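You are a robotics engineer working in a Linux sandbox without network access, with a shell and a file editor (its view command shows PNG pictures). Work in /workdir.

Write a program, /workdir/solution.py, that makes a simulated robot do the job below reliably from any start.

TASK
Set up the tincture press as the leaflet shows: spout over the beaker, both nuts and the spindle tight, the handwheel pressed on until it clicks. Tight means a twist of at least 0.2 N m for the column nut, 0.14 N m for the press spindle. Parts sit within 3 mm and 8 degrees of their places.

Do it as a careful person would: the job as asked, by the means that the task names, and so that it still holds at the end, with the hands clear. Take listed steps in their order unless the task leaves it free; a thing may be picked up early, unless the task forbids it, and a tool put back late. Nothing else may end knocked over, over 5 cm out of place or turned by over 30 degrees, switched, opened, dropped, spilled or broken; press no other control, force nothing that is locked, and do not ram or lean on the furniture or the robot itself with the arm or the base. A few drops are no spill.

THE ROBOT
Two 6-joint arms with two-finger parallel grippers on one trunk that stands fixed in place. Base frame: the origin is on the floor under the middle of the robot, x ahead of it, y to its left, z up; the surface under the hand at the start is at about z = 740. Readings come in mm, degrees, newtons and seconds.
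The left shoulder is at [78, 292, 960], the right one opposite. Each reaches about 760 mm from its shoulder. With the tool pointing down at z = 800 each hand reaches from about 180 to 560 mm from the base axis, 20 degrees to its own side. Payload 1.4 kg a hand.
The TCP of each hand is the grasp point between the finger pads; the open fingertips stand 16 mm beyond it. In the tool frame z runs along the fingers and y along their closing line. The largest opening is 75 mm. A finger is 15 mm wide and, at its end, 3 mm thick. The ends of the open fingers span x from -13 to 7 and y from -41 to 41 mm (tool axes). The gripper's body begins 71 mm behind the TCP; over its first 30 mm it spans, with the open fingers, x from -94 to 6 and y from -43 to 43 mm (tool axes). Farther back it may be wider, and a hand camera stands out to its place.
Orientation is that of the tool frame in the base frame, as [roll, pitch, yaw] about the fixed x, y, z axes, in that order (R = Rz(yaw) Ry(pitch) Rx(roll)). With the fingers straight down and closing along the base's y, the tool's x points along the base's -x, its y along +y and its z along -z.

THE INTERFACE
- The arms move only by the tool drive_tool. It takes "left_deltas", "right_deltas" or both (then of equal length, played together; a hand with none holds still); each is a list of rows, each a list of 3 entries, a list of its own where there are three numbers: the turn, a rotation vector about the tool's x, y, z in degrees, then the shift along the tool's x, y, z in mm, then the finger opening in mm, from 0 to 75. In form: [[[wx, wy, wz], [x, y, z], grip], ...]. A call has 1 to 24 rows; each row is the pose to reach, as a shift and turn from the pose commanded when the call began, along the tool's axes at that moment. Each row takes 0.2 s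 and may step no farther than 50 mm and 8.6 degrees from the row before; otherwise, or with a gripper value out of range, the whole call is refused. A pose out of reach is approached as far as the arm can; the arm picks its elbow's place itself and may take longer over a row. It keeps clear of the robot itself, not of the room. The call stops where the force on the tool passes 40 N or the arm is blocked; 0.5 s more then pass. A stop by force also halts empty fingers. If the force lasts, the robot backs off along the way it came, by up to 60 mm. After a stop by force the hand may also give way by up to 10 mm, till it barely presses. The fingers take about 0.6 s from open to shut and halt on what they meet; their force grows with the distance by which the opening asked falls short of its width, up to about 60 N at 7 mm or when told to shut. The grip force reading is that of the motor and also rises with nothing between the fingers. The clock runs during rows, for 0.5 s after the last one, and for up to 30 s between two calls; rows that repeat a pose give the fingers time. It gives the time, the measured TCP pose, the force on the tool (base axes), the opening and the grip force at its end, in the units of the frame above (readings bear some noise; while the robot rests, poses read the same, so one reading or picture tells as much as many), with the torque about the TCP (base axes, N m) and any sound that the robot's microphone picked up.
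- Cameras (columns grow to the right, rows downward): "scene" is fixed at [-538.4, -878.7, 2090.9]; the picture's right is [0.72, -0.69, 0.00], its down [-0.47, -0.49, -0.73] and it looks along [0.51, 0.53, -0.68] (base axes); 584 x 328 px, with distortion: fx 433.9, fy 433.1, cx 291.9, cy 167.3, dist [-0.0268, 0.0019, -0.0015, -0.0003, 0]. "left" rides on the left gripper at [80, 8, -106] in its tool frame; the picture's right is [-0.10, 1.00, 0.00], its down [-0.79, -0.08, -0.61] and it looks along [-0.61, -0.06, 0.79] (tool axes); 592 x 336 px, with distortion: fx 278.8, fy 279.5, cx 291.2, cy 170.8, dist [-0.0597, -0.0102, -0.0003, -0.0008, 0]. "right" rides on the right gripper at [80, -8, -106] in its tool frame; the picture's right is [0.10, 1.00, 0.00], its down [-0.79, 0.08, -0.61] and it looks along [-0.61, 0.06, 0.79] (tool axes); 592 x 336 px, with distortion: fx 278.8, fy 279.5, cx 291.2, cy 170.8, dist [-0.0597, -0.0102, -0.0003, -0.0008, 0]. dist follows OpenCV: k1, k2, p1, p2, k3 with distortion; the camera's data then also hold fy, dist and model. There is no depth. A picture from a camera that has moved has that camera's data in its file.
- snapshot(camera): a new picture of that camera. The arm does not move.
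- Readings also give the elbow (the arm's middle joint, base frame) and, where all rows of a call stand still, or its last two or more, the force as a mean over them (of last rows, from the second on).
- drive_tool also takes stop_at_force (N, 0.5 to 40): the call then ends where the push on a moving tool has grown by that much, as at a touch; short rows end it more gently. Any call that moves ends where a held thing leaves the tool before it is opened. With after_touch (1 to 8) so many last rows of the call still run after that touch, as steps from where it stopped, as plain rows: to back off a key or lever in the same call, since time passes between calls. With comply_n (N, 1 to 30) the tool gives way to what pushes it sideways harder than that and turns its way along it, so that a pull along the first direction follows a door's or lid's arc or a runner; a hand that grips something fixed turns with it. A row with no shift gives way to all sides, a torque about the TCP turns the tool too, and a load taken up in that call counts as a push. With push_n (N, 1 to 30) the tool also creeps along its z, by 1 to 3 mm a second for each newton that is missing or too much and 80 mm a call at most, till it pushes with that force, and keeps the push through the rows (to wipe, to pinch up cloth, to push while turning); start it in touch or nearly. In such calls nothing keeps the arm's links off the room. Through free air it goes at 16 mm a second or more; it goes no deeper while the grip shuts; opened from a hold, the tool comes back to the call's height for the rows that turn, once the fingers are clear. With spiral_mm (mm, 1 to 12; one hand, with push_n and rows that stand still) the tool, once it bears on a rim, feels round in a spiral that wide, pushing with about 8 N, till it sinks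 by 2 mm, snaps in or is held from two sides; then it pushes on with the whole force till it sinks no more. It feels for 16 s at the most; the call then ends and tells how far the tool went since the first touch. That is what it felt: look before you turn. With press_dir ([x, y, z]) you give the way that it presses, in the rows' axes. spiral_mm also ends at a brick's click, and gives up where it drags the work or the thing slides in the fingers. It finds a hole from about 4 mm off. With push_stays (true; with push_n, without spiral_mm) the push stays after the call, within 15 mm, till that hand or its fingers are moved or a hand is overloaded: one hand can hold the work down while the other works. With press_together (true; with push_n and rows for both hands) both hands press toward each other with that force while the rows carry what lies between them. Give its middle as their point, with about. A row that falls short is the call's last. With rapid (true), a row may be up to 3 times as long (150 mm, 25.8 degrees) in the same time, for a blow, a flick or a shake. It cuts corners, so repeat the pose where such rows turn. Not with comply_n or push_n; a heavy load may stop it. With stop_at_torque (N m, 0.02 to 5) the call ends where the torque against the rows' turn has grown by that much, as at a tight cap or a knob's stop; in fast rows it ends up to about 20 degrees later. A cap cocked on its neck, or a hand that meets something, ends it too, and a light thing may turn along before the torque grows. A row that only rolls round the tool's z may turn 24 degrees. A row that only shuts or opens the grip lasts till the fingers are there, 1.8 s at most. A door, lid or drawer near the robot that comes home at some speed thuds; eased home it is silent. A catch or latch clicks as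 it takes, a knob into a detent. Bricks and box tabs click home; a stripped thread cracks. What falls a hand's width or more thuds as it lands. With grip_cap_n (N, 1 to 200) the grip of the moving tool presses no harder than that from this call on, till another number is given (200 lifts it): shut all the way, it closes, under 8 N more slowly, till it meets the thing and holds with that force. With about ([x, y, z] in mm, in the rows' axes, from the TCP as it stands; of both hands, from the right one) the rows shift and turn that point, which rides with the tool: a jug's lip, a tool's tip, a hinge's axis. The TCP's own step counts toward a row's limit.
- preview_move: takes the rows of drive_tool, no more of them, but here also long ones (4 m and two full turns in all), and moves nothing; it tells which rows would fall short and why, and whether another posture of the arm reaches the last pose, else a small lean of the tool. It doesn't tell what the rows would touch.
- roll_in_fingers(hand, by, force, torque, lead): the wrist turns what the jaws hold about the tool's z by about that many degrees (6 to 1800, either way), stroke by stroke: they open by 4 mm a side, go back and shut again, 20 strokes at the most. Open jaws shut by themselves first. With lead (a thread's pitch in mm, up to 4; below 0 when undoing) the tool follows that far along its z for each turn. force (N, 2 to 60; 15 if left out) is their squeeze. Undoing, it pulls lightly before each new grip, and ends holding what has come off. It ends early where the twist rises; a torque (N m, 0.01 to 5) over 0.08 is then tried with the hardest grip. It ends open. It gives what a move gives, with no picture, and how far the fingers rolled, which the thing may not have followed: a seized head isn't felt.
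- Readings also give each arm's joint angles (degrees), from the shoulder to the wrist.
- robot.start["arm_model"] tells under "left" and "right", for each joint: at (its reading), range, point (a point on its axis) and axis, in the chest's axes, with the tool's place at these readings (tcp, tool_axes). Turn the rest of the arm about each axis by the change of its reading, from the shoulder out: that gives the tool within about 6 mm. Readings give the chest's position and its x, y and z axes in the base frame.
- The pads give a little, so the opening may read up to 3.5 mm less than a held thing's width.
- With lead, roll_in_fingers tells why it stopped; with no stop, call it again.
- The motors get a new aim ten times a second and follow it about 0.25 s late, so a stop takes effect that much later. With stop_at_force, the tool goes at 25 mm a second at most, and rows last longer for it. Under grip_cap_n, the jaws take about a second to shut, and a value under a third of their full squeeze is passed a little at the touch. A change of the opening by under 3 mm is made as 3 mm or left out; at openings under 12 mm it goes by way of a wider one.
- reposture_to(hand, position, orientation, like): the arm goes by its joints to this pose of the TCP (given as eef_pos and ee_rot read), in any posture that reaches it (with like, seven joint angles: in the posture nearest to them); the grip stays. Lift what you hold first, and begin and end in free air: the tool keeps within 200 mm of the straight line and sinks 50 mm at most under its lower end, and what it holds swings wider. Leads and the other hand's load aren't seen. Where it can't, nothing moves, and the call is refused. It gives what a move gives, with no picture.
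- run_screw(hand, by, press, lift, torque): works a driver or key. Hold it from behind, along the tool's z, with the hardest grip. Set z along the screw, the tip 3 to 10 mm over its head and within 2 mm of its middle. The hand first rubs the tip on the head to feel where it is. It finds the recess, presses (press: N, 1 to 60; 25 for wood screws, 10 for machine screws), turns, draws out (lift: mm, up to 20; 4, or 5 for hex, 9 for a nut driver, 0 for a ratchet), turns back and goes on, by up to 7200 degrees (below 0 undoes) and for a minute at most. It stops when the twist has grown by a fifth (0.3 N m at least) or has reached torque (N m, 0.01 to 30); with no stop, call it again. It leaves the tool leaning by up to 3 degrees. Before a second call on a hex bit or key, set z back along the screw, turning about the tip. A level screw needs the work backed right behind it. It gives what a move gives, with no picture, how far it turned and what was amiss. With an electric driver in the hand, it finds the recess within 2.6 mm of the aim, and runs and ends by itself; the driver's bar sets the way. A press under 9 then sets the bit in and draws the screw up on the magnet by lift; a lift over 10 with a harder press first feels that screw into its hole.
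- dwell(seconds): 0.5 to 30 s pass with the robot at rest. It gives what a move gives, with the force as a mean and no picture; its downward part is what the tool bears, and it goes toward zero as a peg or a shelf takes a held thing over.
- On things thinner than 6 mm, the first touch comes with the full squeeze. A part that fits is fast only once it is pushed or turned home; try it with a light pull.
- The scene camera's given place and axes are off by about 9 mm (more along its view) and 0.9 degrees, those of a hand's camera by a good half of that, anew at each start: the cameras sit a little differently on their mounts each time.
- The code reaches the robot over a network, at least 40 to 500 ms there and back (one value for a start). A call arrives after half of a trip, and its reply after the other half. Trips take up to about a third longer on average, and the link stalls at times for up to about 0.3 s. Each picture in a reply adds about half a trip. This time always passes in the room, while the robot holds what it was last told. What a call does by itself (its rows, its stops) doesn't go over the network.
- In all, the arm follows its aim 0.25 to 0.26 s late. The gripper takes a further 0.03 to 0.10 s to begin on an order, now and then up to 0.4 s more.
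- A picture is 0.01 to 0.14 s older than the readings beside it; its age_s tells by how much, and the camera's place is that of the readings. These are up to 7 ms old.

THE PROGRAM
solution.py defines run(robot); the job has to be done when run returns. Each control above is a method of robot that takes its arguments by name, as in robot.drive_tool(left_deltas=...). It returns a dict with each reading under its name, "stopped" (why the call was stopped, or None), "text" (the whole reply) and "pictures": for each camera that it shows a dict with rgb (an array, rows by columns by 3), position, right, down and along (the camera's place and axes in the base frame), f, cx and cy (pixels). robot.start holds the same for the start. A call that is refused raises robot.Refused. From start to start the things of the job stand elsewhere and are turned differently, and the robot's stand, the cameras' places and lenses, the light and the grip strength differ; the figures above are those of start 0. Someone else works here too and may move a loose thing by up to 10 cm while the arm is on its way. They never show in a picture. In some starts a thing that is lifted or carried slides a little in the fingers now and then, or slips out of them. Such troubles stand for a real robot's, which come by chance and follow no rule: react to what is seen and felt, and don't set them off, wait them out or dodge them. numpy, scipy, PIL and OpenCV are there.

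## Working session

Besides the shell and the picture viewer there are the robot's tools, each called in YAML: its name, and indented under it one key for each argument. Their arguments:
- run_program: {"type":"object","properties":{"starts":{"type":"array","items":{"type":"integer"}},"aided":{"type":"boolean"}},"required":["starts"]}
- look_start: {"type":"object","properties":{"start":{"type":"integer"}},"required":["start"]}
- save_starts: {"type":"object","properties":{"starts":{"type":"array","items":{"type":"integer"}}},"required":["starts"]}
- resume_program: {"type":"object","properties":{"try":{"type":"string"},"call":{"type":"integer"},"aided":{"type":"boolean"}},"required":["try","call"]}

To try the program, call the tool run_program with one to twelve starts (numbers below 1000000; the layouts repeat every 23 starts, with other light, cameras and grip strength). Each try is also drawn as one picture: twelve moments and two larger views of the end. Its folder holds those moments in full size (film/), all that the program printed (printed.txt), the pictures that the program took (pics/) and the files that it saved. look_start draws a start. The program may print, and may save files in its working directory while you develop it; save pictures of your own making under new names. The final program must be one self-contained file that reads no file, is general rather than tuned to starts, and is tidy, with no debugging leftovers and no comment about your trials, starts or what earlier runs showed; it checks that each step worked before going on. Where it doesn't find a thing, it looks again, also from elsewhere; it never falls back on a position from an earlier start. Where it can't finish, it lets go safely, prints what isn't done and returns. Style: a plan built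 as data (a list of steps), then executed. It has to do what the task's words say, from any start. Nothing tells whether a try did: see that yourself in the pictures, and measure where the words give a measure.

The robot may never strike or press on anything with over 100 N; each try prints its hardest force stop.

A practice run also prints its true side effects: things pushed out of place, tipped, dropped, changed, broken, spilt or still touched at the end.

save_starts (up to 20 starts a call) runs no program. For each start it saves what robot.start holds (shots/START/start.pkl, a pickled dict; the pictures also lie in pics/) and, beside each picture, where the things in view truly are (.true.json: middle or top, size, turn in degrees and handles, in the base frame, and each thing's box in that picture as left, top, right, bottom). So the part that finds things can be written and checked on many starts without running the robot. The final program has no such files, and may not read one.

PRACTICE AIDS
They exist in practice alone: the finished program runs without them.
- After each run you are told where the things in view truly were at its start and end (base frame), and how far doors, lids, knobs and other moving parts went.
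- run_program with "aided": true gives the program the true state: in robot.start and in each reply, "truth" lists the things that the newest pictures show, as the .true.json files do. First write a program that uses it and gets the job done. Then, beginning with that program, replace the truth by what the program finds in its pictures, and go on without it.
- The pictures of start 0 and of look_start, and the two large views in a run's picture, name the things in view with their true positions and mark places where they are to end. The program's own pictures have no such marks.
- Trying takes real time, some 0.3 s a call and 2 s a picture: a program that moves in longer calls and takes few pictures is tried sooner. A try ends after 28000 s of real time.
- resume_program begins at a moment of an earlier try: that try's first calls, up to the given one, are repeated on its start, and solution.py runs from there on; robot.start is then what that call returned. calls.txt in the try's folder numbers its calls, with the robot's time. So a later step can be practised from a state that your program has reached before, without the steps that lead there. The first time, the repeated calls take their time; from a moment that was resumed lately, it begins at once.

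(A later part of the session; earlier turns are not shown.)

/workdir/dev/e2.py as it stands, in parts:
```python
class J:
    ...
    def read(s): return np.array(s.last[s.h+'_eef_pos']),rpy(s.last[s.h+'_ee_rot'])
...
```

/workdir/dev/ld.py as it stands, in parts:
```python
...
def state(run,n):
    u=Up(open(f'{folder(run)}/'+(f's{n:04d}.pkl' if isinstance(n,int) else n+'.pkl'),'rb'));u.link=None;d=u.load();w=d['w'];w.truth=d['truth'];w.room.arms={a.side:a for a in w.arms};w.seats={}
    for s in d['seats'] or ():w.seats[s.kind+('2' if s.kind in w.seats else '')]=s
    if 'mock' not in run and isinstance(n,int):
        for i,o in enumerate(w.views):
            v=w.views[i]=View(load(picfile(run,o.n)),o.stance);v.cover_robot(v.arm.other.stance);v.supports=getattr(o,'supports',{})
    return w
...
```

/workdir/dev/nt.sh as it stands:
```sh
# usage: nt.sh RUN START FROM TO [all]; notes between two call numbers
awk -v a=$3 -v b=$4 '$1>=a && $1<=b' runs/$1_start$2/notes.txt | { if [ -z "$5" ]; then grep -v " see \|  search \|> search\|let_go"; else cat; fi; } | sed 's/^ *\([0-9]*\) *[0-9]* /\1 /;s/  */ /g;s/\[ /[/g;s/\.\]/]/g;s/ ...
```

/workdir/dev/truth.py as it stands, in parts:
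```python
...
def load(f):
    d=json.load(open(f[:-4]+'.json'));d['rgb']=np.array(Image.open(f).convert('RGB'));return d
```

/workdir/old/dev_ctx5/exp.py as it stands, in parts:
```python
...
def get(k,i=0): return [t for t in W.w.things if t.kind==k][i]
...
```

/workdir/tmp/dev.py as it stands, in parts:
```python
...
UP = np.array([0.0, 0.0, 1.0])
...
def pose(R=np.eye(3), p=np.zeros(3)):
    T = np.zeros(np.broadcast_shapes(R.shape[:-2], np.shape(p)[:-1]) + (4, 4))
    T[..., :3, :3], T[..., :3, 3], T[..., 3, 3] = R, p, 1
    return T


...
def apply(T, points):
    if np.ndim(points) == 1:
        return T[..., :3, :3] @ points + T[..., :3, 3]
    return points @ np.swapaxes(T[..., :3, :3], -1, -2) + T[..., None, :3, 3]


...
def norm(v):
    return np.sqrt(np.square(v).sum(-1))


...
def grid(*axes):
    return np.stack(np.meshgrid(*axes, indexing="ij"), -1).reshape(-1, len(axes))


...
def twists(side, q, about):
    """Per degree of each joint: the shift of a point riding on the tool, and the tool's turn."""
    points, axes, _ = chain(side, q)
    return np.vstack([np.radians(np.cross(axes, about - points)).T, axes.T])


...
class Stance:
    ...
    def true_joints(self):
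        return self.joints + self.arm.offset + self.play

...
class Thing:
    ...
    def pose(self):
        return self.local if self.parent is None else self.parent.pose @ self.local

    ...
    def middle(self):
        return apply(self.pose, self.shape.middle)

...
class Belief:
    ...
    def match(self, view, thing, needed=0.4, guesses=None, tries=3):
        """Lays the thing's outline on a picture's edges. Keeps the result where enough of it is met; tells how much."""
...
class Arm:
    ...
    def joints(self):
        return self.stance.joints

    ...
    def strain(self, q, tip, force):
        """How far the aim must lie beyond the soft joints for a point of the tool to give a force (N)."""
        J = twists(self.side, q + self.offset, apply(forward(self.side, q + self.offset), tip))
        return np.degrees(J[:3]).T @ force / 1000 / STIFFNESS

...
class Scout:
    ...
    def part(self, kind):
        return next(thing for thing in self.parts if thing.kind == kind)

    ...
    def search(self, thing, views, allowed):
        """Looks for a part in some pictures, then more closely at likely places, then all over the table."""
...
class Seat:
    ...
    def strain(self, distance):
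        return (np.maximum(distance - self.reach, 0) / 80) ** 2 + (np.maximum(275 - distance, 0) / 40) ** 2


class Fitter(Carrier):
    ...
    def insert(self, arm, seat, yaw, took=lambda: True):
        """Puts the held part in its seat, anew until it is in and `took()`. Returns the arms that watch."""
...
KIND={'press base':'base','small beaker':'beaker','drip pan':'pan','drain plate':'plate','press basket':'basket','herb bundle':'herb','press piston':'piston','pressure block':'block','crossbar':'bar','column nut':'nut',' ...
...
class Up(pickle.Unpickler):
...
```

```bash
cd /workdir; for s in 52 53 54 55 57 58 59 60 61 64 66 69; do echo "== $s"; grep -h "SETBACK\|FAILED\|slip_off open\|heard\|stopped.*force\|# regain" runs/028_start$s/notes.txt | awk '$1>3' | sed 's/^ *\([0-9]*\) *[0-9]* /\1 /;s/  */ /g' | cut -c1-170; done; ls runs/028_start52 | grep -v pkl
```

```text
== 52
129 > slip_off open42.5 p pan z73 t0 plate z70 t0
461 # regain r aim [-0.2 55.5 72.5 28.2 86.2 1.1] dev [ 0.7 0.5 -1.7 0.8 -0.3 -0.6] F [-1.8, -0.2, -0.4] [0.02, 0.04, -0.01]
611 # regain r aim [ 47.1 15.4 91. 69.3 85.6 -79.1] dev [-0.2 -0. 0.4 -0.2 -0.3 -1.9] F [1.4, 0.5, -0.7] [0.02, -0.02, 0.0]
625 # regain r aim [ 1.8 31.6 124.8 31.6 96.6 -39.1] dev [ 0.1 0.7 -1.8 0.2 0.1 -1.3] F [0.6, -0.2, 0.3] [0.0, 0.04, 0.01]
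745 # regain r aim [-31.4 20.5 135.9 2. 96. 28.2] dev [ 0.4 1.1 -2. 0.5 -0.5 -0.9] F [-0.9, 0.9, 0.1] [-0.01, -0.04, -0.02]
780 # drive_tool heard: snap
== 53
232 SETBACK stopped in row 9 (right hand): the arm was blocked (hand on something outside); the commanded pose is now the measured one ['stack', 'fetch', 'take', 'free_up
243 SETBACK stopped in row 8 (right hand): the arm was blocked (hand on something outside); the commanded pose is now the measured one ['stack', 'fetch', 'take', 'free_up
327 > slip_off open41.6 p pan z73 t0 plate z70 t0
447 # regain l aim [ 45.5 43.2 58.5 22.4 61.5 -16.6] dev [-0.9 -2.1 4.2 -0.8 1.1 0.5] F [-6.4, 7.0, -1.9] [0.1, 0.03, 0.07]
681 # drive_tool stops so far: 4, the hardest at 40 N | stopped in row 8 (right hand): the force on the tool passed its limit at 40 N (the readings are from after the sto
712 # regain r aim [-34.8 58.5 67. 38.6 76.8 -39.9] dev [ 0.2 0.5 -2. 1. 0.1 -0.3] F [-2.3, 1.4, -1.0] [-0.02, -0.01, 0.0]
989 # regain r aim [-64.7 20.3 135.9 19.1 71. -78. ] dev [ 0.8 1.1 -2.1 0.7 0.1 0.1] F [-0.7, 1.0, 0.3] [-0.03, -0.03, 0.0]
1024 # drive_tool heard: snap | stops so far: 4, the hardest at 40 N
== 54
103 SETBACK the beaker has turned too far in the fingers ['stack', 'insert', 'touch_down']
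161 SETBACK the jaws missed the pan ['stack', 'fetch', 'take', 'reach_for', 'grasp']
241 > slip_off open42.1 p pan z73 t0 plate z70 t0
422 # regain r aim [-25.4 67.3 55.4 40.3 60.9 -58.2] dev [-0.7 -1.6 0.1 -0.9 -0.2 0.1] F [-0.6, -2.6, 9.0] [0.18, 0.13, 0.05]
586 # regain r aim [-38.1 27.3 129.7 -8.5 98.2 11.4] dev [ 0.8 0.7 -1.5 0.5 -0.1 -0.2] F [-0.3, 0.0, -0.3] [-0.02, -0.01, -0.02]
761 SETBACK stopped in row 12 (right hand): the held thing left the tool; the commanded pose is now the measured one ['screw_on', 'start_thread', 'fetch', 'set_down', 'tr
871 # regain r aim [ 24.4 13.8 87.5 60.8 74.3 -45.7] dev [ 0.2 0.2 -0.2 0.6 -0.5 -2.1] F [3.0, 1.2, 1.6] [-0.03, 0.05, 0.01]
916 # drive_tool heard: snap
== 55
221 > slip_off open41.8 p pan z73 t0 plate z70 t0
426 SETBACK stopped in row 6 (right hand): the held thing left the tool; the commanded pose is now the measured one ['stack', 'fetch', 'take', 'reach_for', 'grasp', 'glid
659 # regain r aim [-14.3 52.2 79.3 36.2 106.2 48.4] dev [ 0.3 0.8 -1.9 0.6 0. -0.2] F [-3.1, 1.0, -0.5] [-0.01, -0.02, -0.01]
781 # regain r aim [ 45.8 19.6 85.3 64.6 79.4 -46.2] dev [-0.1 0.4 -0.4 0.7 -0.6 -2.8] F [-1.9, -2.0, -2.4] [0.05, -0.04, -0.03]
940 # regain r aim [ 26.9 -34.1 121. 44.7 94.2 1.4] dev [-2.8 0.2 -1.2 0.5 -3.6 -3.2] F [1.4, -0.6, 3.1] [-0.03, 0.07, 0.06]
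979 # drive_tool heard: snap
== 57
146 # regain r aim [30.3 69.9 49.2 19.7 87. -2.7] dev [-0.1 -0.2 -1.4 0.6 0.2 -0.1] F [4.3, 2.2, 0.3] [-0.02, 0.03, -0.01]
318 > slip_off open42.8 p pan z73 t0 plate z70 t0
821 # regain r aim [ -5.8 67.1 56.9 18.9 97.3 -99.3] dev [ 1.1 1.7 -3.7 1.9 -0.5 -0.2] F [-6.5, 1.2, -0.1] [-0.01, 0.0, 0.02]
865 # drive_tool stops so far: 1, the hardest at 40 N | stopped in row 7 (right hand): the force on the tool passed its limit at 40 N (the readings are from after the sto
878 # drive_tool stops so far: 2, the hardest at 40 N | stopped in row 6 (right hand): the force on the tool passed its limit at 40 N (the readings are from after the sto
995 # regain r aim [ 35. 10.8 92.1 59.7 77.6 -38.7] dev [ 0.5 -0.3 0.7 -0.1 0.4 -1.8] F [0.0, -0.3, -0.5] [0.0, 0.02, 0.03]
1043 # drive_tool heard: snap | stops so far: 2, the hardest at 40 N
== 58
261 > slip_off open42.9 p pan z73 t0 plate z70 t0
287 SETBACK the basket has turned too far in the fingers ['stack', 'insert', 'touch_down']
457 SETBACK stopped in row 4 (right hand): the held thing left the tool; the commanded pose is now the measured one ['place_base', 'haul', 'put_aside', 'set_down', 'trave
708 SETBACK the bar would not go in ['stack', 'insert']
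936 # regain r aim [ 32.1 28.2 75.1 63.1 62.9 -58. ] dev [-0. 0.7 -1. 1.2 -0.5 -1.8] F [2.4, 2.0, 0.9] [-0.03, 0.04, 0.04]
1266 # drive_tool heard: snap
== 59
121 # regain r aim [ 22.2 11.2 147.8 20.5 86.6 95.4] dev [ 1.2 3.8 -0.7 -1.9 -2.1 2.6] F [0.2, -0.1, 0.1] [-0.03, -0.04, 0.01]
233 > slip_off open41.0 p pan z73 t0 plate z70 t0
288 SETBACK stopped in row 6 (left hand): the held thing left the tool; the commanded pose is now the measured one ['stack', 'fetch', 'take', 'reach_for', 'grasp', 'glide
785 # regain r aim [-43.6 33.5 132.9 22.8 62.4 72.6] dev [ 0.5 0.6 -1.6 1.3 0.4 -0.3] F [0.2, 0.7, 0.3] [-0.03, 0.07, -0.01]
892 # regain r aim [ 27.8 12.3 89.5 61.9 75.3 -44.7] dev [-0. 0.3 -0.7 0.7 -0.4 -2. ] F [0.6, 0.4, 0.7] [-0.01, 0.0, -0.01]
952 # drive_tool heard: snap
== 60
214 > slip_off open44.6 p pan z73 t0 plate z70 t0
935 # regain r aim [ 27.7 19.5 81.9 57.6 65.5 -48.9] dev [-0.1 0.5 -0.6 0.9 -1.1 -1.9] F [1.1, 0.3, -0.5] [-0.06, -0.03, 0.04]
943 # regain r aim [ 27.8 19.6 81.6 57.9 65.9 -49.2] dev [ 0. 0.1 -0.2 0.5 -0.2 -1.8] F [-1.5, -0.1, -0.5] [-0.02, -0.01, -0.01]
957 # regain r aim [ -7.1 15. 145.4 5.8 67.4 -60.6] dev [-0.3 1.2 -2. 1.3 -0.5 -1.9] F [0.3, 0.4, -1.3] [-0.01, -0.04, 0.01]
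992 # drive_tool heard: snap
== 61
226 > slip_off open43.2 p pan z73 t0 plate z70 t0
448 # regain r aim [ 18.1 70.6 51.4 19.6 59.2 -33.8] dev [ 0. -0.4 1.7 -2. -0.7 0.1] F [0.0, -0.3, -0.7] [0.07, -0.03, -0.02]
629 SETBACK the nut would not go in ['screw_on', 'start_thread', 'insert']
631 SETBACK the arms cannot get there ['recover', 'set_down', 'best']
633 SETBACK the arms cannot get there ['recover', 'set_down', 'best']
635 SETBACK the arms cannot get there ['recover', 'set_down', 'best']
738 SETBACK the nut would not go in ['screw_on', 'start_thread', 'insert']
740 SETBACK the arms cannot get there ['recover', 'set_down', 'best']
742 SETBACK the arms cannot get there ['recover', 'set_down', 'best']
744 SETBACK the arms cannot get there ['recover', 'set_down', 'best']
1099 # regain r aim [ 9.6 51.2 81.3 34.4 97.3 41.4] dev [ 0.8 0.5 -1.7 0.9 -0.2 0.3] F [-0.8, -0.6, 0.2] [0.0, 0.02, 0.02]
1120 # regain l aim [ 65.6 58.9 74.3 39.2 110.7 -99.7] dev [-0.5 0.2 -1.5 0.7 -0. 0.3] F [0.3, -1.4, 1.4] [0.06, 0.02, -0.02]
1275 # drive_tool heard: snap | stops so far: 1
== 64
215 # regain l aim [ 35.5 36.9 48.9 76.1 100.5 56.3] dev [ -1.7 -9. -10.7 10. -1.4 -2.5] F [-0.2, 1.9, -3.0] [-0.07, -0.01, -0.06]
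238 > slip_off open42.0 p pan z73 t0 plate z70 t0
557 SETBACK the bar would not go in ['stack', 'insert']
825 # regain l aim [ 48.9 32.6 70.1 53. 124.9 51.3] dev [-0. 1.6 -1.8 1.9 -0.3 -0.1] F [2.8, -4.3, 0.9] [0.09, 0.06, 0.0]
849 # regain r aim [ 31.9 33.2 65.5 64.5 66.1 -54.8] dev [-0.2 0.7 -2.1 1.1 0.3 -0.4] F [-0.1, -0.2, 0.2] [0.01, -0.01, 0.04]
978 # regain r aim [ 7.9 77.2 38.4 27.3 119.4 30.2] dev [ 0.3 1.4 -3.6 1.4 -0.4 -0.7] F [3.6, 0.8, 1.3] [-0.04, 0.05, -0.06]
1105 # regain r aim [ 23.5 23. 76.6 60.7 68.3 -47.7] dev [-0. 0.9 -1. 1.1 -0.7 -2.4] F [-0.2, -0.3, -1.4] [-0.04, -0.06, -0.04]
1152 # regain r aim [-28.6 34.4 115.9 0.8 84.1 -14. ] dev [ 0.4 0.7 -1.8 0.8 -0. -0.2] F [0.6, -1.8, -0.2] [0.0, 0.02, 0.03]
1188 # drive_tool heard: snap | stops so far: 2
== 66
131 > slip_off open41.9 p pan z73 t0 plate z70 t0
317 SETBACK stopped in row 6 (left hand): the held thing left the tool; the commanded pose is now the measured one ['stack', 'fetch', 'take', 'reach_for', 'grasp', 'glide
716 SETBACK stopped in row 8 (right hand): the arm was blocked (hand on something outside); the commanded pose is now the measured one ['screw_on', 'start_thread', 'fetch
730 SETBACK stopped in row 6 (right hand): the arm was blocked (hand on something outside); the commanded pose is now the measured one ['screw_on', 'start_thread', 'fetch
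742 SETBACK stopped in row 8 (right hand): the arm was blocked (hand on something outside); the commanded pose is now the measured one ['screw_on', 'start_thread', 'fetch
760 SETBACK no free path ['screw_on', 'start_thread', 'fetch', 'set_down', 'travel', 'route']
909 SETBACK stopped in row 6 (left hand): the held thing left the tool; the commanded pose is now the measured one ['press_on', 'stack', 'fetch', 'take', 'reach_for', 'gr
953 # drive_tool heard: snap | stops so far: 3
== 69
162 SETBACK the hand did not get to the plate ['stack', 'fetch', 'take', 'reach_for', 'grasp']
198 > slip_off open41.8 p pan z73 t0 plate z70 t0
865 # regain l aim [43.3 75.4 42.4 16.1 87.6 0.5] dev [-0.9 1.8 -4.5 2. 0.3 0.1] F [2.2, -1.8, -0.5] [0.01, 0.01, 0.01]
868 SETBACK something holds the arm back ['press_on', 'stack', 'fetch', 'take', 'reach_for', 'grasp', 'settle']
912 # drive_tool heard: snap
calls.txt
film
film.png
notes.txt
pics
printed.txt
solution.py
```

```bash
cd /workdir; for s in 52 53 54 55 57 58 59 60 61 64 66 69; do echo "== $s"; for k in 11 12 13; do awk "/STEP $k /,/DONE $k /" runs/028_start$s/notes.txt | grep "> stroke" | sed 's/.*stroke \([-0-9]*\/[0-9]*\) T\[[^,]*, [^,]*, \([-0-9.]*\)\].* z\([0-9]*\) .*/\1:\2:\3/' | tail -4 | tr '\n' ' '; echo -n "| "; done; echo; done
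```

```text
== 52
209/210:0.09:205 209/210:0.13:204 15/210:-0.12:204 19/210:-0.08:204 | 202/202:0.08:204 202/202:0.05:203 9/202:-0.22:203 6/202:-0.22:203 | 51/142:-0.16:206 139/142:0.43:206 139/142:0.45:206 139/142:0.45:206 | 
== 53
16/142:-0.12:203 138/142:0.0:203 8/142:-0.03:203 2/142:-0.11:203 | 172/172:0.07:203 169/172:0.64:203 22/172:-0.1:203 21/172:-0.02:203 | 127/128:0.1:206 63/128:-0.02:206 40/128:-0.16:206 39/128:-0.25:206 | 
== 54
210/210:0.09:204 210/210:0.03:203 154/210:0.03:203 2/210:-0.16:203 | 126/128:0.4:203 9/128:0.0:203 50/128:-0.11:203 18/128:0.06:203 | 128/128:0.08:208 127/128:0.09:206 60/128:-0.33:206 13/128:-0.01:206 | 
== 55
119/120:0.09:203 118/120:0.27:203 14/120:0.04:203 18/120:-0.04:203 | 150/150:0.06:204 149/150:0.09:203 114/150:-0.41:203 5/150:-0.08:203 | 111/112:0.1:207 100/112:-0.05:206 41/112:-0.14:206 3/112:-0.25:206 | 
== 57
119/120:0.11:203 64/120:-0.11:203 36/120:0.0:203 37/120:-0.09:203 | 210/210:0.09:204 210/210:0.05:203 171/210:-0.1:203 3/210:-0.18:203 | 119/120:0.25:206 42/120:-0.06:206 55/120:-0.27:206 45/120:-0.11:206 | 
== 58
127/128:0.1:203 127/128:0.2:203 75/128:-0.13:203 14/128:-0.07:203 | 127/128:0.22:203 43/128:-0.06:203 47/128:-0.02:203 19/128:-0.05:203 | 119/120:0.09:208 119/120:0.11:206 41/120:0.06:206 6/120:-0.08:206 | 
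== 59
209/210:0.06:204 209/210:0.04:203 156/210:-0.01:203 12/210:-0.13:203 | 127/128:0.17:203 29/128:0.03:203 30/128:-0.06:203 2/128:-0.18:203 | 114/120:-0.14:206 42/120:-0.29:206 41/120:-0.05:206 40/120:-0.04:206 | 
== 60
156/158:0.39:203 8/158:-0.01:203 38/158:-0.06:203 13/158:0.01:203 | 119/120:0.37:203 46/120:-0.22:203 68/120:-0.05:203 12/120:-0.03:203 | 112/112:0.09:207 102/112:-0.35:206 41/112:-0.14:206 41/112:-0.21:206 | 
== 61
127/128:0.08:203 127/128:0.11:203 39/128:-0.08:203 11/128:0.04:203 | 209/210:0.06:204 210/210:0.06:203 153/210:-0.06:203 8/210:-0.13:203 | 119/120:0.24:206 25/120:0.02:206 51/120:-0.04:206 49/120:-0.03:206 | 
== 64
37/120:-0.13:203 119/120:0.19:203 40/120:-0.1:203 12/120:0.03:203 | 120/120:0.07:203 119/120:0.27:203 63/120:-0.01:203 4/120:-0.09:203 | 111/112:0.4:206 47/112:-0.05:206 41/112:-0.1:206 42/112:-0.11:206 | 
== 66
135/135:0.1:203 134/135:0.1:203 23/135:0.01:203 2/135:-0.17:203 | 127/128:0.1:203 127/128:0.1:203 50/128:-0.05:203 22/128:0.08:203 | 47/128:-0.09:206 125/128:0.41:206 7/128:-0.03:206 7/128:-0.02:206 | 
== 69
187/188:0.07:204 187/188:0.05:203 162/188:-0.03:203 8/188:-0.08:203 | 210/210:0.07:204 209/210:0.06:203 153/210:-0.02:203 2/210:-0.05:203 | 135/135:0.09:207 131/135:-0.01:206 2/135:-0.15:206 2/135:-0.25:206 | 
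```

```bash
cd /workdir; for d in runs/028_*; do echo $d $(stat -c '%y' $d/solution.py $d/calls.txt $d/film.png | cut -c12-19) $(tail -1 $d/notes.txt); done; cat tmp/t60.py; for s in 52 57 59 61; do echo $s; python tmp/t60.py 028_start$s spindle | tail -8 | tr '\n' ' '; echo; done
```

```text
runs/028_start52 02:35:36 00:00:00 00:00:00 783 1737 END cpu 129
runs/028_start53 02:35:38 00:00:00 00:00:00 1027 2633 END cpu 313
runs/028_start54 02:35:15 00:00:00 00:00:00 919 2063 END cpu 168
runs/028_start55 02:35:34 00:00:00 00:00:00 982 2119 END cpu 191
runs/028_start57 02:34:55 00:00:00 00:00:00 1046 2292 END cpu 299
runs/028_start58 02:35:38 00:00:00 00:00:00 1269 2556 END cpu 279
runs/028_start59 02:34:53 00:00:00 00:00:00 955 2164 END cpu 236
runs/028_start60 02:34:55 00:00:00 00:00:00 995 2434 END cpu 214
runs/028_start61 02:35:13 00:00:00 00:00:00 1278 2941 END cpu 239
runs/028_start64 02:35:12 00:00:00 00:00:00 1191 2895 END cpu 281
runs/028_start66 02:35:14 00:00:00 00:00:00 956 2103 END cpu 249
runs/028_start69 02:34:54 00:00:00 00:00:00 915 1894 END cpu 271
import sys;sys.path.insert(0,'/workdir/dev')
from ld import *
run,kind=sys.argv[1:3];last=None
for f in sorted(glob.glob(f'/workdir/runs/{run}/s[0-9]*.pkl')):
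    u=Up(open(f,'rb'));u.link=None;d=u.load()
    tr=[(tuple(x['centre']),x['tilt'],x['yaw']) for x in d['truth'] if KIND.get(x['name'])==kind]
    if tr and tr!=last:print(d['n'],tr);last=tr
    if tr:seen=d['n']
print('last seen',seen)
52
680 [((370.0, -129.0, 956.0), 0, -75.0)] 685 [((370.0, -128.0, 954.0), 0, 142.0)] 691 [((370.0, -128.0, 952.0), 0, 0.0)] 698 [((370.0, -129.0, 950.0), 0, -144.0)] 705 [((370.0, -128.0, 948.0), 0, 73.0)] 712 [((370.0, -129.0, 946.0), 0, -70.0)] 717 [((370.0, -129.0, 946.0), 0, -119.0)] last seen 775 
57
951 [((351.0, -78.0, 954.0), 0, -135.0)] 957 [((351.0, -78.0, 952.0), 0, 106.0)] 963 [((351.0, -78.0, 951.0), 0, -14.0)] 969 [((351.0, -78.0, 949.0), 0, -133.0)] 976 [((351.0, -78.0, 947.0), 0, 109.0)] 983 [((351.0, -78.0, 946.0), 0, -10.0)] 989 [((351.0, -78.0, 946.0), 0, -29.0)] last seen 1039 
59
846 [((376.0, -114.0, 955.0), 0, -110.0)] 852 [((376.0, -113.0, 954.0), 0, 131.0)] 858 [((376.0, -113.0, 952.0), 0, 10.0)] 865 [((376.0, -114.0, 950.0), 0, -109.0)] 872 [((376.0, -113.0, 949.0), 0, 130.0)] 879 [((376.0, -113.0, 947.0), 0, 9.0)] 886 [((376.0, -114.0, 946.0), 0, -103.0)] last seen 947 
61
1185 [((467.0, 151.0, 954.0), 0, 93.0)] 1191 [((467.0, 150.0, 952.0), 0, -26.0)] 1198 [((467.0, 150.0, 951.0), 0, -146.0)] 1205 [((467.0, 151.0, 949.0), 0, 94.0)] 1212 [((467.0, 150.0, 947.0), 0, -25.0)] 1219 [((467.0, 150.0, 946.0), 0, -145.0)] 1225 [((467.0, 150.0, 946.0), 0, -162.0)] last seen 1270 
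```

```bash
cd /workdir; for d in runs/028_*; do echo $d $(stat -c '%z' $d/calls.txt $d/film.png | cut -c12-19) $(stat -c '%y' $d/notes.txt | cut -c12-19); done; for d in runs/025_*; do echo -n "$(stat -c '%z' $d/calls.txt | cut -c12-16) "; done
```

```text
runs/028_start52 04:18:12 04:18:12 04:17:03
runs/028_start53 04:56:26 04:56:26 04:54:55
runs/028_start54 04:38:45 04:38:45 04:37:37
runs/028_start55 04:33:24 04:33:24 04:32:13
runs/028_start57 04:42:20 04:42:20 04:41:01
runs/028_start58 04:51:42 04:51:42 04:50:01
runs/028_start59 04:35:28 04:35:28 04:34:12
runs/028_start60 04:50:41 04:50:41 04:49:07
runs/028_start61 05:18:32 05:18:32 05:16:57
runs/028_start64 05:20:30 05:20:30 05:18:58
runs/028_start66 04:32:07 04:32:07 04:30:53
runs/028_start69 04:23:52 04:23:52 04:22:29
00:19 01:37 01:20 01:21 01:33 01:35 01:42 01:29 00:38 01:49 00:16 01:27 
```

```bash
cd /workdir; C=190 sh dev/nt.sh 028 53 215 262; echo; C=190 sh dev/nt.sh 028 66 700 790; echo;  C=190 sh dev/nt.sh 028 53 660 690; echo; C=190 sh dev/nt.sh 028 57 855 885
```

```text
216 > grasp True local[37.2 0.6 50.9] open57.4 pitch39 basket s0.59 e[0 -2 1] z71 t2/1
216 set_down R  .
224 free_up plate
224 draw_near plate
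224 > plan_haul haul c6.8 R pt[0 0 10] pitch55 to[686 -249] way[]
227 > confirm True plate s0.72 e[2 -2 0] z5 t0/0
227 drag R plate [0 0 10] [755 -201 765]p55 [685.9 -249.5 750 ]
232 # drive_tool stops so far: 1 | stopped in row 9 (right hand): the arm was blocked (hand on something outside); the commanded pose is now the measured one
232 SETBACK stopped in row 9 (right hand): the arm was blocked (hand on something outside); the commanded pose is now the measured one ['stack', 'fetch', 'take', 'free_up', 'draw_near', 'hau
232 recover
233 # drive_tool stops so far: 1
234 # drive_tool stops so far: 1
235 # drive_tool stops so far: 1
236 # drive_tool stops so far: 1
236 take plate .
236 free_up plate
236 draw_near plate
236 > plan_haul haul c7.3 R pt[0 0 10] pitch55 to[689 -247] way[]
237 # drive_tool stops so far: 1
238 > confirm True plate s0.76 e[5 -2 0] z5 t0/0
238 drag R plate [0 0 10] [750 -199 765]p55 [688.6 -246.5 750 ]
239 # drive_tool stops so far: 1
241 # drive_tool stops so far: 1
243 # drive_tool stops so far: 2 | stopped in row 8 (right hand): the arm was blocked (hand on something outside); the commanded pose is now the measured one
243 SETBACK stopped in row 8 (right hand): the arm was blocked (hand on something outside); the commanded pose is now the measured one ['stack', 'fetch', 'take', 'free_up', 'draw_near', 'hau
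243 recover
244 # drive_tool stops so far: 2
245 # drive_tool stops so far: 2
246 # drive_tool stops so far: 2
247 # drive_tool stops so far: 2
247 take plate .
247 free_up plate
247 put_aside block .
247 take block .
248 # drive_tool stops so far: 2
249 # drive_tool stops so far: 2
250 > confirm True block s0.85 e[1 -1 0] z12 t0/0
250 grasp R block [0 -0 -0]p180 [-6 0 23]p30
251 # drive_tool stops so far: 2
253 # drive_tool stops so far: 2
254 # drive_tool stops so far: 2
256 # drive_tool stops so far: 2
257 # drive_tool stops so far: 2
258 > grasp True local[4 0.6 22.3] open43.2 pitch29 block s0.88 e[0 -2 1] z54 t2/0
258 set_down R  .
259 # drive_tool stops so far: 2
261 # drive_tool stops so far: 2
262 # drive_tool stops so far: 2

707 > drag spindle s0.58 e[3 4 -1] z11 t83/83 at[596 72 750] yaw-55
707 free_up spindle
707 draw_near spindle
707 > plan_haul haul c4.0 R pt[-12.8 0 67.5] pitch38 to[480 -13] way[]
710 > confirm True spindle s0.59 e[7 5 -1] z11 t83/83
710 drag R spindle [-12.8 0 67.5] [610 46 783]p38 [427.2 -51.4 765.9]
716 # drive_tool stops so far: 1 | stopped in row 8 (right hand): the arm was blocked (hand on something outside); the commanded pose is now the measured one
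716 SETBACK stopped in row 8 (right hand): the arm was blocked (hand on something outside); the commanded pose is now the measured one ['screw_on', 'start_thread', 'fetch', 'take', 'free_up'
716 recover
717 # drive_tool stops so far: 1
718 # drive_tool stops so far: 1
719 # drive_tool stops so far: 1
720 # drive_tool stops so far: 1
720 start_thread spindle
720 take spindle .
720 free_up spindle
720 draw_near spindle
720 > plan_haul haul c4.1 R pt[-12.8 0 67.5] pitch38 to[530 25] way[]
721 # drive_tool stops so far: 1
722 # drive_tool stops so far: 1
723 # drive_tool stops so far: 1
724 > confirm True spindle s0.65 e[11 5 -1] z11 t83/83
724 drag R spindle [-12.8 0 67.5] [606 54 783]p38 [483.5 -21.1 766.1]
725 # drive_tool stops so far: 1
726 # drive_tool stops so far: 1
728 # drive_tool stops so far: 1
730 # drive_tool stops so far: 2 | stopped in row 6 (right hand): the arm was blocked (hand on something outside); the commanded pose is now the measured one
730 SETBACK stopped in row 6 (right hand): the arm was blocked (hand on something outside); the commanded pose is now the measured one ['screw_on', 'start_thread', 'fetch', 'take', 'free_up'
730 recover
731 # drive_tool stops so far: 2
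732 # drive_tool stops so far: 2
733 # drive_tool stops so far: 2
734 # drive_tool stops so far: 2
734 start_thread spindle
734 take spindle .
734 free_up spindle
734 draw_near spindle
734 > plan_haul haul c4.3 R pt[-12.8 0 67.5] pitch45 to[545 78] way[]
735 # drive_tool stops so far: 2
736 # drive_tool stops so far: 2
737 > confirm True spindle s0.74 e[13 7 -1] z11 t83/83
737 drag R spindle [-12.8 0 67.5] [594 48 782]p46 [497.2 33.2 765.8]
738 # drive_tool stops so far: 2
740 # drive_tool stops so far: 2
742 # drive_tool stops so far: 3 | stopped in row 8 (right hand): the arm was blocked (hand on something outside); the commanded pose is now the measured one
742 SETBACK stopped in row 8 (right hand): the arm was blocked (hand on something outside); the commanded pose is now the measured one ['screw_on', 'start_thread', 'fetch', 'take', 'free_up'
742 recover
743 # drive_tool stops so far: 3
744 # drive_tool stops so far: 3
745 # drive_tool stops so far: 3
746 # drive_tool stops so far: 3
746 start_thread spindle
746 take spindle .
747 # drive_tool stops so far: 3
748 # drive_tool stops so far: 3
749 > confirm False spindle s0.60 e[3 7 -1] z11 t83/83
750 # drive_tool stops so far: 3
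751 > confirm True spindle s0.71 e[5 6 -1] z11 t83/83
751 grasp L spindle [0 0 0]p180 [-6 0 62]p120
752 # drive_tool stops so far: 3
754 # drive_tool stops so far: 3
755 # drive_tool stops so far: 3
756 # drive_tool stops so far: 3
758 # drive_tool stops so far: 3
759 # drive_tool stops so far: 3
760 > grasp True local[55.7 0.6 -27.4] open25.0 pitch37 spindle s0.58 e[5 6 -2] z49 t84/84
760 set_down L  .
760 SETBACK no free path ['screw_on', 'start_thread', 'fetch', 'set_down', 'travel', 'route']
760 recover
761 # drive_tool stops so far: 3
762 # drive_tool stops so far: 3
762 set_down L  .
763 # drive_tool stops so far: 3
765 # drive_tool stops so far: 3
766 # drive_tool stops so far: 3
767 # drive_tool stops so far: 3
768 # drive_tool stops so far: 3
770 # drive_tool stops so far: 3
770 start_thread spindle
770 take spindle .
771 # drive_tool stops so far: 3
772 > confirm True spindle s0.49 e[0 6 -1] z11 t83/83
772 grasp L spindle [-0 0 -0]p180 [-8 0 68]p75
773 # drive_tool stops so far: 3
775 # drive_tool stops so far: 3
776 # drive_tool stops so far: 3
778 # drive_tool stops so far: 3
779 # drive_tool stops so far: 3
780 > grasp True local[63.7 0.3 27.4] open24.8 pitch9 spindle s0.76 e[0 5 -1] z52 t84/85
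780 insert L spindle 142.5 .
781 # drive_tool stops so far: 3
782 # drive_tool stops so far: 3
783 # drive_tool stops so far: 3
784 # drive_tool stops so far: 3
787 # drive_tool stops so far: 3
788 # drive_tool stops so far: 3

660 # drive_tool stops so far: 3
660 > stroke 143/142 T[0.17, -0.36, 0.07] rel[0 0.2 2 ] tilt0.3 yaw-135 nut s0.84 e[0 -1 2] z204 t0/0
661 # drive_tool stops so far: 3
663 # drive_tool stops so far: 3
664 # drive_tool stops so far: 3
665 # drive_tool stops so far: 3
666 # drive_tool stops so far: 3
667 # drive_tool stops so far: 3
668 # drive_tool stops so far: 3
668 > stroke 143/142 T[0.19, -0.23, 0.08] rel[-0 0.2 1.4] tilt0.3 yaw-135 nut s0.89 e[0 -1 1] z204 t0/0
669 # drive_tool stops so far: 3
671 # drive_tool stops so far: 3
672 # drive_tool stops so far: 3
673 # drive_tool stops so far: 3
674 # drive_tool stops so far: 3
675 # drive_tool stops so far: 3
676 # drive_tool stops so far: 3
676 > stroke 143/142 T[0.07, -0.41, 0.05] rel[-0.1 0.3 0.8] tilt0.3 yaw-135 nut s0.83 e[0 -1 2] z203 t0/0
677 # drive_tool stops so far: 3
679 # drive_tool stops so far: 3
680 # drive_tool stops so far: 3
681 # drive_tool stops so far: 4, the hardest at 40 N | stopped in row 8 (right hand): the force on the tool passed its limit at 40 N (the readings are from after the stop); the commanded po
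682 # drive_tool stops so far: 4, the hardest at 40 N
682 > stroke 16/142 T[0.12, 0.03, -0.12] rel[0 0.2 0.2] tilt0.2 yaw-135 nut s0.91 e[1 -1 1] z203 t0/0
683 # drive_tool stops so far: 4, the hardest at 40 N
685 # drive_tool stops so far: 4, the hardest at 40 N
686 # drive_tool stops so far: 4, the hardest at 40 N
687 # drive_tool stops so far: 4, the hardest at 40 N
688 # drive_tool stops so far: 4, the hardest at 40 N
689 # drive_tool stops so far: 4, the hardest at 40 N | stopped in row 24 (right hand): the torque grew by the amount asked; the commanded pose is now the measured one
690 # drive_tool stops so far: 4, the hardest at 40 N
690 > stroke 138/142 T[0.06, 0.13, 0.0] rel[0 0.1 0.1] tilt0.2 yaw-135 nut s0.80 e[1 -1 1] z203 t0/0

856 > drag spindle s0.51 e[4 -3 -1] z11 t84/83 at[681 -388 750] yaw-115
856 free_up spindle
856 draw_near spindle
856 > plan_haul haul c3.8 R pt[-12.8 0 67.5] pitch30 to[636 -371] way[]
858 > confirm True spindle s0.63 e[2 -6 -1] z11 t84/83
858 drag R spindle [-12.8 0 67.5] [662 -415 783]p30 [570.8 -372.3 765.6]
865 # drive_tool stops so far: 1, the hardest at 40 N | stopped in row 7 (right hand): the force on the tool passed its limit at 40 N (the readings are from after the stop); the commanded po
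867 # drive_tool stops so far: 1, the hardest at 40 N
868 # drive_tool stops so far: 1, the hardest at 40 N
869 > drag spindle s0.56 e[2 -2 -1] z11 t83/83 at[661 -376 750] yaw-110
869 free_up spindle
869 draw_near spindle
869 > plan_haul haul c3.7 R pt[-12.8 0 67.5] pitch30 to[632 -356] way[]
870 # drive_tool stops so far: 1, the hardest at 40 N
871 > confirm True spindle s0.58 e[-1 -6 -1] z11 t83/83
871 drag R spindle [-12.8 0 67.5] [646 -407 784]p29 [567.1 -366.7 765.8]
872 # drive_tool stops so far: 1, the hardest at 40 N
873 # drive_tool stops so far: 1, the hardest at 40 N
875 # drive_tool stops so far: 1, the hardest at 40 N
877 # drive_tool stops so far: 1, the hardest at 40 N
878 # drive_tool stops so far: 2, the hardest at 40 N | stopped in row 6 (right hand): the force on the tool passed its limit at 40 N (the readings are from after the stop); the commanded po
880 # drive_tool stops so far: 2, the hardest at 40 N
881 # drive_tool stops so far: 2, the hardest at 40 N
882 > drag spindle s0.55 e[2 -6 -2] z11 t83/83 at[630 -365 749] yaw-122
883 # drive_tool stops so far: 2, the hardest at 40 N
884 # drive_tool stops so far: 2, the hardest at 40 N
885 # drive_tool stops so far: 2, the hardest at 40 N
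```

```bash
cd /workdir; sed -n '712,717p' runs/028_start66/calls.txt | cut -c1-900; cat > tmp/t67.py <<'E'
import sys;sys.path.insert(0,'/workdir/dev')
from ld import *
for run,ns in (('028_start66',(713,715,727,729,739,741)),('028_start53',(229,231,240,242)),('028_start57',(860,862,864,866))):
    for n in ns:
        try:w=state(run,n)
        except Exception as e:continue
        a=w.arms[1];t=w.part('plate' if '53' in run else 'spindle')
        tips=apply(a.pose,grid([-8.,7],[-3,3],[16]));J=twists('right',a.stance.true_joints(),tips.mean(0))
        st=a.strain(a.joints,16*UP,-8*UP)
        print(run,n,a.joints.round(),'tip',tips[tips[:,2].argmin()].round(),'strain',st,'mm',(J[:3]@st).round(),t.middle.round(),[x['centre'] for x in w.truth if KIND.get(x['name'])==t.kind])
E
python tmp/t67.py; grep -c "" runs/028_start66/calls.txt; grep -h "drag . [a-z]* \[" runs/02[158]_start*/notes.txt | awk '{print $5}' | sort | uniq -c
```

```text
712 1526.8 s drive_tool
713 1526.9 s snapshot
714 1530.4 s drive_tool
715 1530.5 s snapshot
716 1533.3 s drive_tool
717 1534.4 s drive_tool
028_start66 713 [ 37.  70.  53.  23.  98. -98.] tip [614.  55. 774.] strain [ 0.    3.65  2.23  6.93 -2.75  1.16] mm [-40. -21. -77.] [600.  73. 751.] [[593.0, 68.0, 751.0]]
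028_start66 715 [ 37.  70.  53.  22.  97. -98.] tip [617.  56. 776.] strain [ 0.    3.67  2.25  7.03 -2.71  1.18] mm [-40. -21. -78.] [600.  73. 750.] [[593.0, 68.0, 751.0]]
028_start66 727 [25. 70. 52. 23. 77. 96.] tip [618.  53. 778.] strain [ 0.    3.66  2.24  6.98  2.74 -1.17] mm [-36. -27. -78.] [602.  73. 750.] [[591.0, 67.0, 751.0]]
028_start66 729 [25. 71. 52. 23. 77. 96.] tip [617.  54. 769.] strain [ 0.    3.66  2.23  6.9   2.8  -1.16] mm [-36. -27. -77.] [602.  73. 750.] [[593.0, 68.0, 751.0]]
028_start66 739 [25. 64. 72.  3. 76. 95.] tip [604.  48. 773.] strain [ 0.    3.57  2.22  7.89  2.65 -1.36] mm [-37. -27. -81.] [594.  68. 750.] [[582.0, 62.0, 751.0]]
028_start66 741 [25. 64. 72.  2. 76. 96.] tip [605.  49. 773.] strain [ 0.    3.58  2.23  7.97  2.65 -1.37] mm [-37. -27. -82.] [594.  68. 750.] [[582.0, 62.0, 751.0]]
028_start53 229 [ 10.  77.  47.   1.  80. -72.] tip [ 769. -200.  762.] strain [ 0.    4.    2.53  9.37 -0.17  1.5 ] mm [ -51.   -7. -102.] [ 767. -202.  745.] [[764.0, -200.0, 745.0]]
028_start53 231 [ 10.  78.  47.   0.  79. -72.] tip [ 771. -199.  761.] strain [ 0.    4.01  2.53  9.42 -0.15  1.51] mm [ -51.   -7. -103.] [ 767. -202.  745.] [[764.0, -200.0, 745.0]]
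028_start53 240 [ 10.  75.  52.  -1.  80. -72.] tip [ 760. -202.  754.] strain [ 0.    3.94  2.48  9.23 -0.17  1.47] mm [-52.  -7. -99.] [ 760. -199.  745.] [[756.0, -198.0, 745.0]]
028_start53 242 [ 10.  76.  51.  -2.  79. -72.] tip [ 763. -196.  759.] strain [ 0.    3.97  2.5   9.34 -0.16  1.49] mm [ -52.   -8. -101.] [ 760. -199.  745.] [[756.0, -198.0, 745.0]]
028_start57 866 [ -2.  61.  69.  30. 101. -89.] tip [ 616. -390.  740.] strain [ 0.    3.11  1.78  3.87 -3.1   0.67] mm [-37.  11. -49.] [ 644. -383.  750.] [[657.0, -373.0, 751.0]]
956
     15 bar
     90 base
      1 herb
      1 nut
      7 plate
     13 spindle
      2 wheel
```

```bash
cd /workdir; cat > tmp/t68.py <<'E'
import sys;sys.path.insert(0,'/workdir/dev')
from ld import *
for f in sorted(glob.glob('/workdir/runs/02[158]_start*/notes.txt')):
    L=open(f).read().split('\n');run=f.split('/')[-2]
    for i,l in enumerate(L):
        m=re.match(r' *(\d+) +\d+ +drag ([LR]) (\w+) (.*)',l)
        if m and m[3]!='base':
            j=next(j for j in range(i+1,len(L)) if '> drag' in L[j] or 'SETBACK' in L[j])
            sees=[int(x.split()[0]) for x in L[i:j] if re.search(r'\d +see ',x)]
            if len(sees)<2:continue
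            u=Up(open(f'/workdir/runs/{run}/s{sees[1]:04d}.pkl','rb'));u.link=None;d=u.load();w=d['w'];a=w.arms[m[2]=='R']
            st=a.strain(a.joints,16*UP,-8*UP);J=twists(a.side,a.stance.true_joints(),a.pose[:3,3])
            c0=[x['centre'] for x in d['truth'] if KIND.get(x['name'])==m[3]]
            u=Up(open(f'/workdir/runs/{run}/s{sees[-1]:04d}.pkl','rb'));u.link=None;d=u.load();c1=[x['centre'] for x in d['truth'] if KIND.get(x['name'])==m[3]]
            mv=min([norm(np.array(p)-q) for p in c0 for q in c1] or [-1]) if m[3]!='nut' else -1
            stop=' '.join(re.findall(r'(blocked|40 N \()',' '.join(L[i:j])))
            v=re.findall(r'\[([^\]]*)\]',m[4]);want=norm((np.array(v[1].split(),float)-np.array(v[2].split(),float))[:2])
            print(run,m[1],m[3],m[4].split(']p')[1][:2],'mm',round(norm(J[:3]@st)),'j4',round(st[3],1),'moved',round(mv),'of',round(want),stop)
E
python tmp/t68.py
```

```text
021_start26 382 bar 30 mm 72 j4 5.6 moved 100 of 180 
021_start30 207 plate 55 mm 110 j4 9.4 moved 34 of 83 blocked
021_start30 259 plate 45 mm 95 j4 7.9 moved 36 of 142 blocked
021_start32 538 bar 38 mm 73 j4 6.4 moved 21 of 95 blocked
021_start32 555 bar 30 mm 65 j4 5.2 moved 45 of 37 
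021_start34 971 spindle 38 mm 84 j4 6.6 moved 9 of 145 
021_start34 983 spindle 38 mm 85 j4 6.9 moved 27 of 129 
021_start34 996 spindle 30 mm 73 j4 5.3 moved 29 of 113 
021_start34 1010 spindle 29 mm 70 j4 5.4 moved 45 of 76 
021_start41 172 plate 45 mm 104 j4 8.7 moved 42 of 201 blocked
025_start46 223 herb 30 mm 25 j4 -6.0 moved 44 of 16 
025_start48 945 wheel 50 mm 99 j4 8.4 moved 9 of 219 blocked
025_start48 959 wheel 45 mm 95 j4 7.7 moved 36 of 223 blocked
025_start49 444 bar 30 mm 72 j4 5.5 moved 102 of 180 
025_start50 453 bar 38 mm 88 j4 6.9 moved 73 of 110 
025_start50 525 bar 30 mm 77 j4 5.8 moved 74 of 78 
025_start51 427 bar 30 mm 67 j4 5.1 moved 8 of 17 
025_start56 453 bar 15 mm 52 j4 2.9 moved 42 of 41 
025_start65 604 bar 30 mm 69 j4 5.2 moved 149 of 177 
025_start68 385 bar 30 mm 68 j4 5.3 moved 84 of 91 
028_start53 227 plate 55 mm 111 j4 9.4 moved 0 of 84 blocked
028_start53 238 plate 55 mm 110 j4 9.3 moved 0 of 78 blocked
028_start53 268 plate 50 mm 103 j4 8.7 moved 41 of 155 blocked
028_start55 402 bar 30 mm 65 j4 4.9 moved 40 of 60 
028_start57 820 spindle 37 mm 88 j4 7.2 moved 8 of 209 
028_start57 834 spindle 38 mm 83 j4 6.6 moved 23 of 128 
028_start57 846 spindle 38 mm 81 j4 6.7 moved 10 of 115 
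028_start57 858 spindle 30 mm 74 j4 5.6 moved 22 of 101 40 N (
028_start57 871 spindle 29 mm 73 j4 5.7 moved 35 of 89 40 N (
028_start58 535 bar 30 mm 65 j4 5.2 moved 9 of 40 
028_start61 425 bar 38 mm 86 j4 6.8 moved 62 of 251 blocked
028_start64 172 plate 50 mm 107 j4 9.2 moved 44 of 201 blocked
028_start64 797 nut 45 mm 101 j4 8.5 moved -1 of 234 blocked
028_start66 284 bar 30 mm 75 j4 5.7 moved 255 of 272 
028_start66 696 spindle 30 mm 78 j4 6.1 moved 42 of 259 
028_start66 710 spindle 38 mm 87 j4 7.0 moved 0 of 207 blocked
028_start66 724 spindle 38 mm 86 j4 6.9 moved 0 of 144 blocked
028_start66 737 spindle 46 mm 90 j4 8.0 moved 0 of 98 blocked
```

```bash
cd /workdir; sed -i 's/grep -v " see /grep -v "stops so far: [0-9]*\\(, the hardest at [0-9]* N\\)*$\\| see /' dev/nt.sh; C=170 sh dev/nt.sh 028 61 520 800; echo; C=170 sh dev/nt.sh 028 58 590 760
```

```text
529 > touch_down rel[-0.3 0.3 11.9] tilt0.8 yaw82 nut s0.77 e[-8 3 2] z214 t1/15
532 > ease_down False rel[-1.9 -0.5 13.3] tilt0.4 yaw82 nut s0.74 e[-9 4 4] z214 t0/16 lag[-0 1.9 0.1 1.9 -1.7 0.1]
547 > touch_down rel[-0.5 1.1 11.3] tilt0.2 yaw83 nut s0.70 e[-8 4 2] z214 t0/16
550 > ease_down False rel[-1.3 0.2 11.9] tilt0.3 yaw82 nut s0.70 e[-8 4 2] z214 t0/16 lag[0 1.6 0.5 1.7 -1.3 0.2]
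566 > touch_down rel[1 1.9 13.6] tilt0.5 yaw83 nut s0.70 e[-8 4 4] z214 t1/15
569 > ease_down False rel[0.9 1.8 14.2] tilt1.0 yaw83 nut s0.70 e[-8 4 4] z214 t1/16 lag[0.1 1.6 0.8 2.3 -1.7 0.2]
587 > touch_down rel[-1.6 -0.8 13.3] tilt0.5 yaw82 nut s0.68 e[-8 4 5] z213 t1/15
590 > ease_down False rel[-1.6 -0.5 13.3] tilt0.3 yaw82 nut s0.68 e[-7 4 4] z213 t0/15 lag[0.2 1.5 1.4 0.5 -1.3 0.1]
606 > touch_down rel[0.2 1.3 13.5] tilt0.7 yaw83 nut s0.70 e[-8 4 4] z214 t1/15
609 > ease_down False rel[0.1 1.4 13.7] tilt0.7 yaw83 nut s0.70 e[-8 4 4] z214 t1/15 lag[0.1 1.5 0.9 1.8 -1.6 0.1]
625 > touch_down rel[-0.1 0.9 13.4] tilt0.7 yaw83 nut s0.69 e[-8 4 4] z214 t1/15
628 > ease_down False rel[-0 0.6 13.6] tilt0.7 yaw83 nut s0.69 e[-8 4 4] z214 t1/15 lag[-0.1 1.7 0.7 1.9 -1.5 0.1]
629 SETBACK the nut would not go in ['screw_on', 'start_thread', 'insert']
629 recover
631 set_down L  .
631 SETBACK the arms cannot get there ['recover', 'set_down', 'best']
631 recover
633 set_down L  .
633 SETBACK the arms cannot get there ['recover', 'set_down', 'best']
633 recover
635 set_down L  .
635 SETBACK the arms cannot get there ['recover', 'set_down', 'best']
635 start_thread nut
635 insert L nut 97.5 .
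655 > touch_down rel[-0.6 1.9 13.5] tilt0.8 yaw98 nut s0.65 e[-8 3 4] z214 t1/14
658 > ease_down False rel[-0.8 2.1 13.5] tilt0.9 yaw98 nut s0.65 e[-8 3 4] z214 t1/15 lag[0.2 1.7 0.5 1.3 -2.2 0 ]
667 > touch_down rel[-0.6 -0.3 13.3] tilt0.6 yaw97 nut s0.67 e[-9 3 4] z214 t1/14
670 > ease_down False rel[-0.5 -0.3 13.5] tilt0.6 yaw97 nut s0.67 e[-9 3 4] z214 t1/14 lag[-0.1 1.8 0.5 0.9 -2 0.1]
682 > touch_down rel[0 0.9 13 ] tilt0.5 yaw97 nut s0.65 e[-8 4 3] z214 t1/14
685 > ease_down False rel[-0.2 0.2 13.2] tilt0.6 yaw97 nut s0.67 e[-8 4 4] z213 t1/14 lag[0 1.7 0.5 1.1 -1.9 0.1]
700 > touch_down rel[-1.5 -0.8 12.5] tilt0.5 yaw97 nut s0.67 e[-8 3 4] z213 t1/13
703 > ease_down False rel[-1.3 -1.1 12.6] tilt0.1 yaw97 nut s0.67 e[-8 3 4] z213 t0/13 lag[0.1 1.6 0.7 0.4 -1.7 0.4]
715 > touch_down rel[-1.7 1.2 13 ] tilt0.8 yaw97 nut s0.65 e[-8 4 3] z214 t1/13
718 > ease_down False rel[-2.5 -0 12.7] tilt0.3 yaw97 nut s0.59 e[-8 4 4] z213 t0/12 lag[0.1 1.9 0.3 0.8 -1.7 0.2]
734 > touch_down rel[0.5 -1.2 12.5] tilt0.4 yaw97 nut s0.63 e[-8 3 4] z213 t0/12
737 > ease_down False rel[0.5 -1.1 12.4] tilt0.6 yaw97 nut s0.63 e[-8 4 4] z213 t1/12 lag[-0.1 1.7 0.5 1 -1.7 0.3]
738 SETBACK the nut would not go in ['screw_on', 'start_thread', 'insert']
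738 recover
740 set_down L  .
740 SETBACK the arms cannot get there ['recover', 'set_down', 'best']
740 recover
742 set_down L  .
742 SETBACK the arms cannot get there ['recover', 'set_down', 'best']
742 recover
744 set_down L  .
744 SETBACK the arms cannot get there ['recover', 'set_down', 'best']
744 start_thread nut
744 insert L nut 97.5 .
767 > touch_down rel[0.4 0.4 12.4] tilt0.3 yaw97 nut s0.67 e[-8 3 4] z213 t0/11
770 > ease_down False rel[0.5 0.3 12.5] tilt0.7 yaw97 nut s0.69 e[-8 3 4] z213 t1/11 lag[0 1.4 0.9 0.7 -2 0.2]
779 > touch_down rel[0 0.5 12.2] tilt0.7 yaw97 nut s0.57 e[-8 3 3] z213 t1/10
782 > ease_down False rel[0.2 0.4 12.3] tilt1.0 yaw97 nut s0.63 e[-8 3 4] z213 t1/10 lag[0.1 1.7 0.4 1.1 -1.8 0.2]

602 > touch_down rel[0.3 1.9 28.1] tilt0.1 yaw180 bar s0.74 e[8 7 1] z217 t0/0
605 > ease_down False rel[0.9 2.2 26.9] tilt0.2 yaw180 bar s0.75 e[7 6 1] z216 t0/0 lag[-0.1 1.6 1.5 0.6 0.4 -0.2]
624 > touch_down rel[1.1 0.7 32.2] tilt0.5 yaw180 bar s0.71 e[6 7 2] z221 t0/1
627 > ease_down False rel[3.7 1.8 26.9] tilt0.2 yaw-180 bar s0.70 e[7 7 1] z216 t0/0 lag[-0.1 2.2 0.6 0.9 0.3 -0 ]
648 > touch_down rel[1.5 1.1 27.7] tilt0.5 yaw-180 bar s0.70 e[7 7 2] z216 t0/0
651 > ease_down False rel[1 1.2 27.4] tilt0.3 yaw-180 bar s0.72 e[6 6 2] z216 t0/1 lag[-0 2.2 0.5 1.6 0.6 -0.2]
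660 > touch_down rel[0.5 1.2 27.3] tilt0.2 yaw180 bar s0.72 e[8 7 2] z216 t0/1
663 > ease_down False rel[0.6 1.6 27.5] tilt0.4 yaw180 bar s0.74 e[7 7 2] z216 t0/1 lag[-0.1 2 0.9 1.2 0.4 -0 ]
684 > touch_down rel[1.4 1.2 27.4] tilt0.1 yaw180 bar s0.75 e[7 7 2] z216 t0/1
687 > ease_down False rel[1 1.5 27.3] tilt0.3 yaw180 bar s0.78 e[7 7 2] z216 t0/1 lag[-0.1 1.9 0.9 1.2 0.5 -0.1]
704 > touch_down rel[-0.9 1.4 27.4] tilt0.3 yaw180 bar s0.77 e[7 7 2] z216 t0/1
707 > ease_down False rel[-1.1 1.6 27.1] tilt0.3 yaw180 bar s0.82 e[7 7 1] z216 t0/1 lag[-0.1 1.9 0.8 1.8 0.5 -0.1]
708 SETBACK the bar would not go in ['stack', 'insert']
708 recover
710 set_down L  .
719 take bar .
721 > confirm True bar s0.93 e[3 9 0] z11 t0/0
721 grasp L bar [0 0 0]p180 [-6 0 19]p45
731 > grasp True local[10.3 0.3 20 ] open29.9 pitch45 bar s0.78 e[2 9 0] z53 t1/0
731 insert L bar 180
753 > touch_down rel[-0.5 1.8 27.6] tilt0.2 yaw180 bar s0.80 e[7 7 2] z216 t0/0
756 > ease_down False rel[-0.7 1.8 27.4] tilt0.3 yaw180 bar s0.74 e[7 7 2] z216 t0/1 lag[-0.2 1.9 1 2 0.8 0.1]
```

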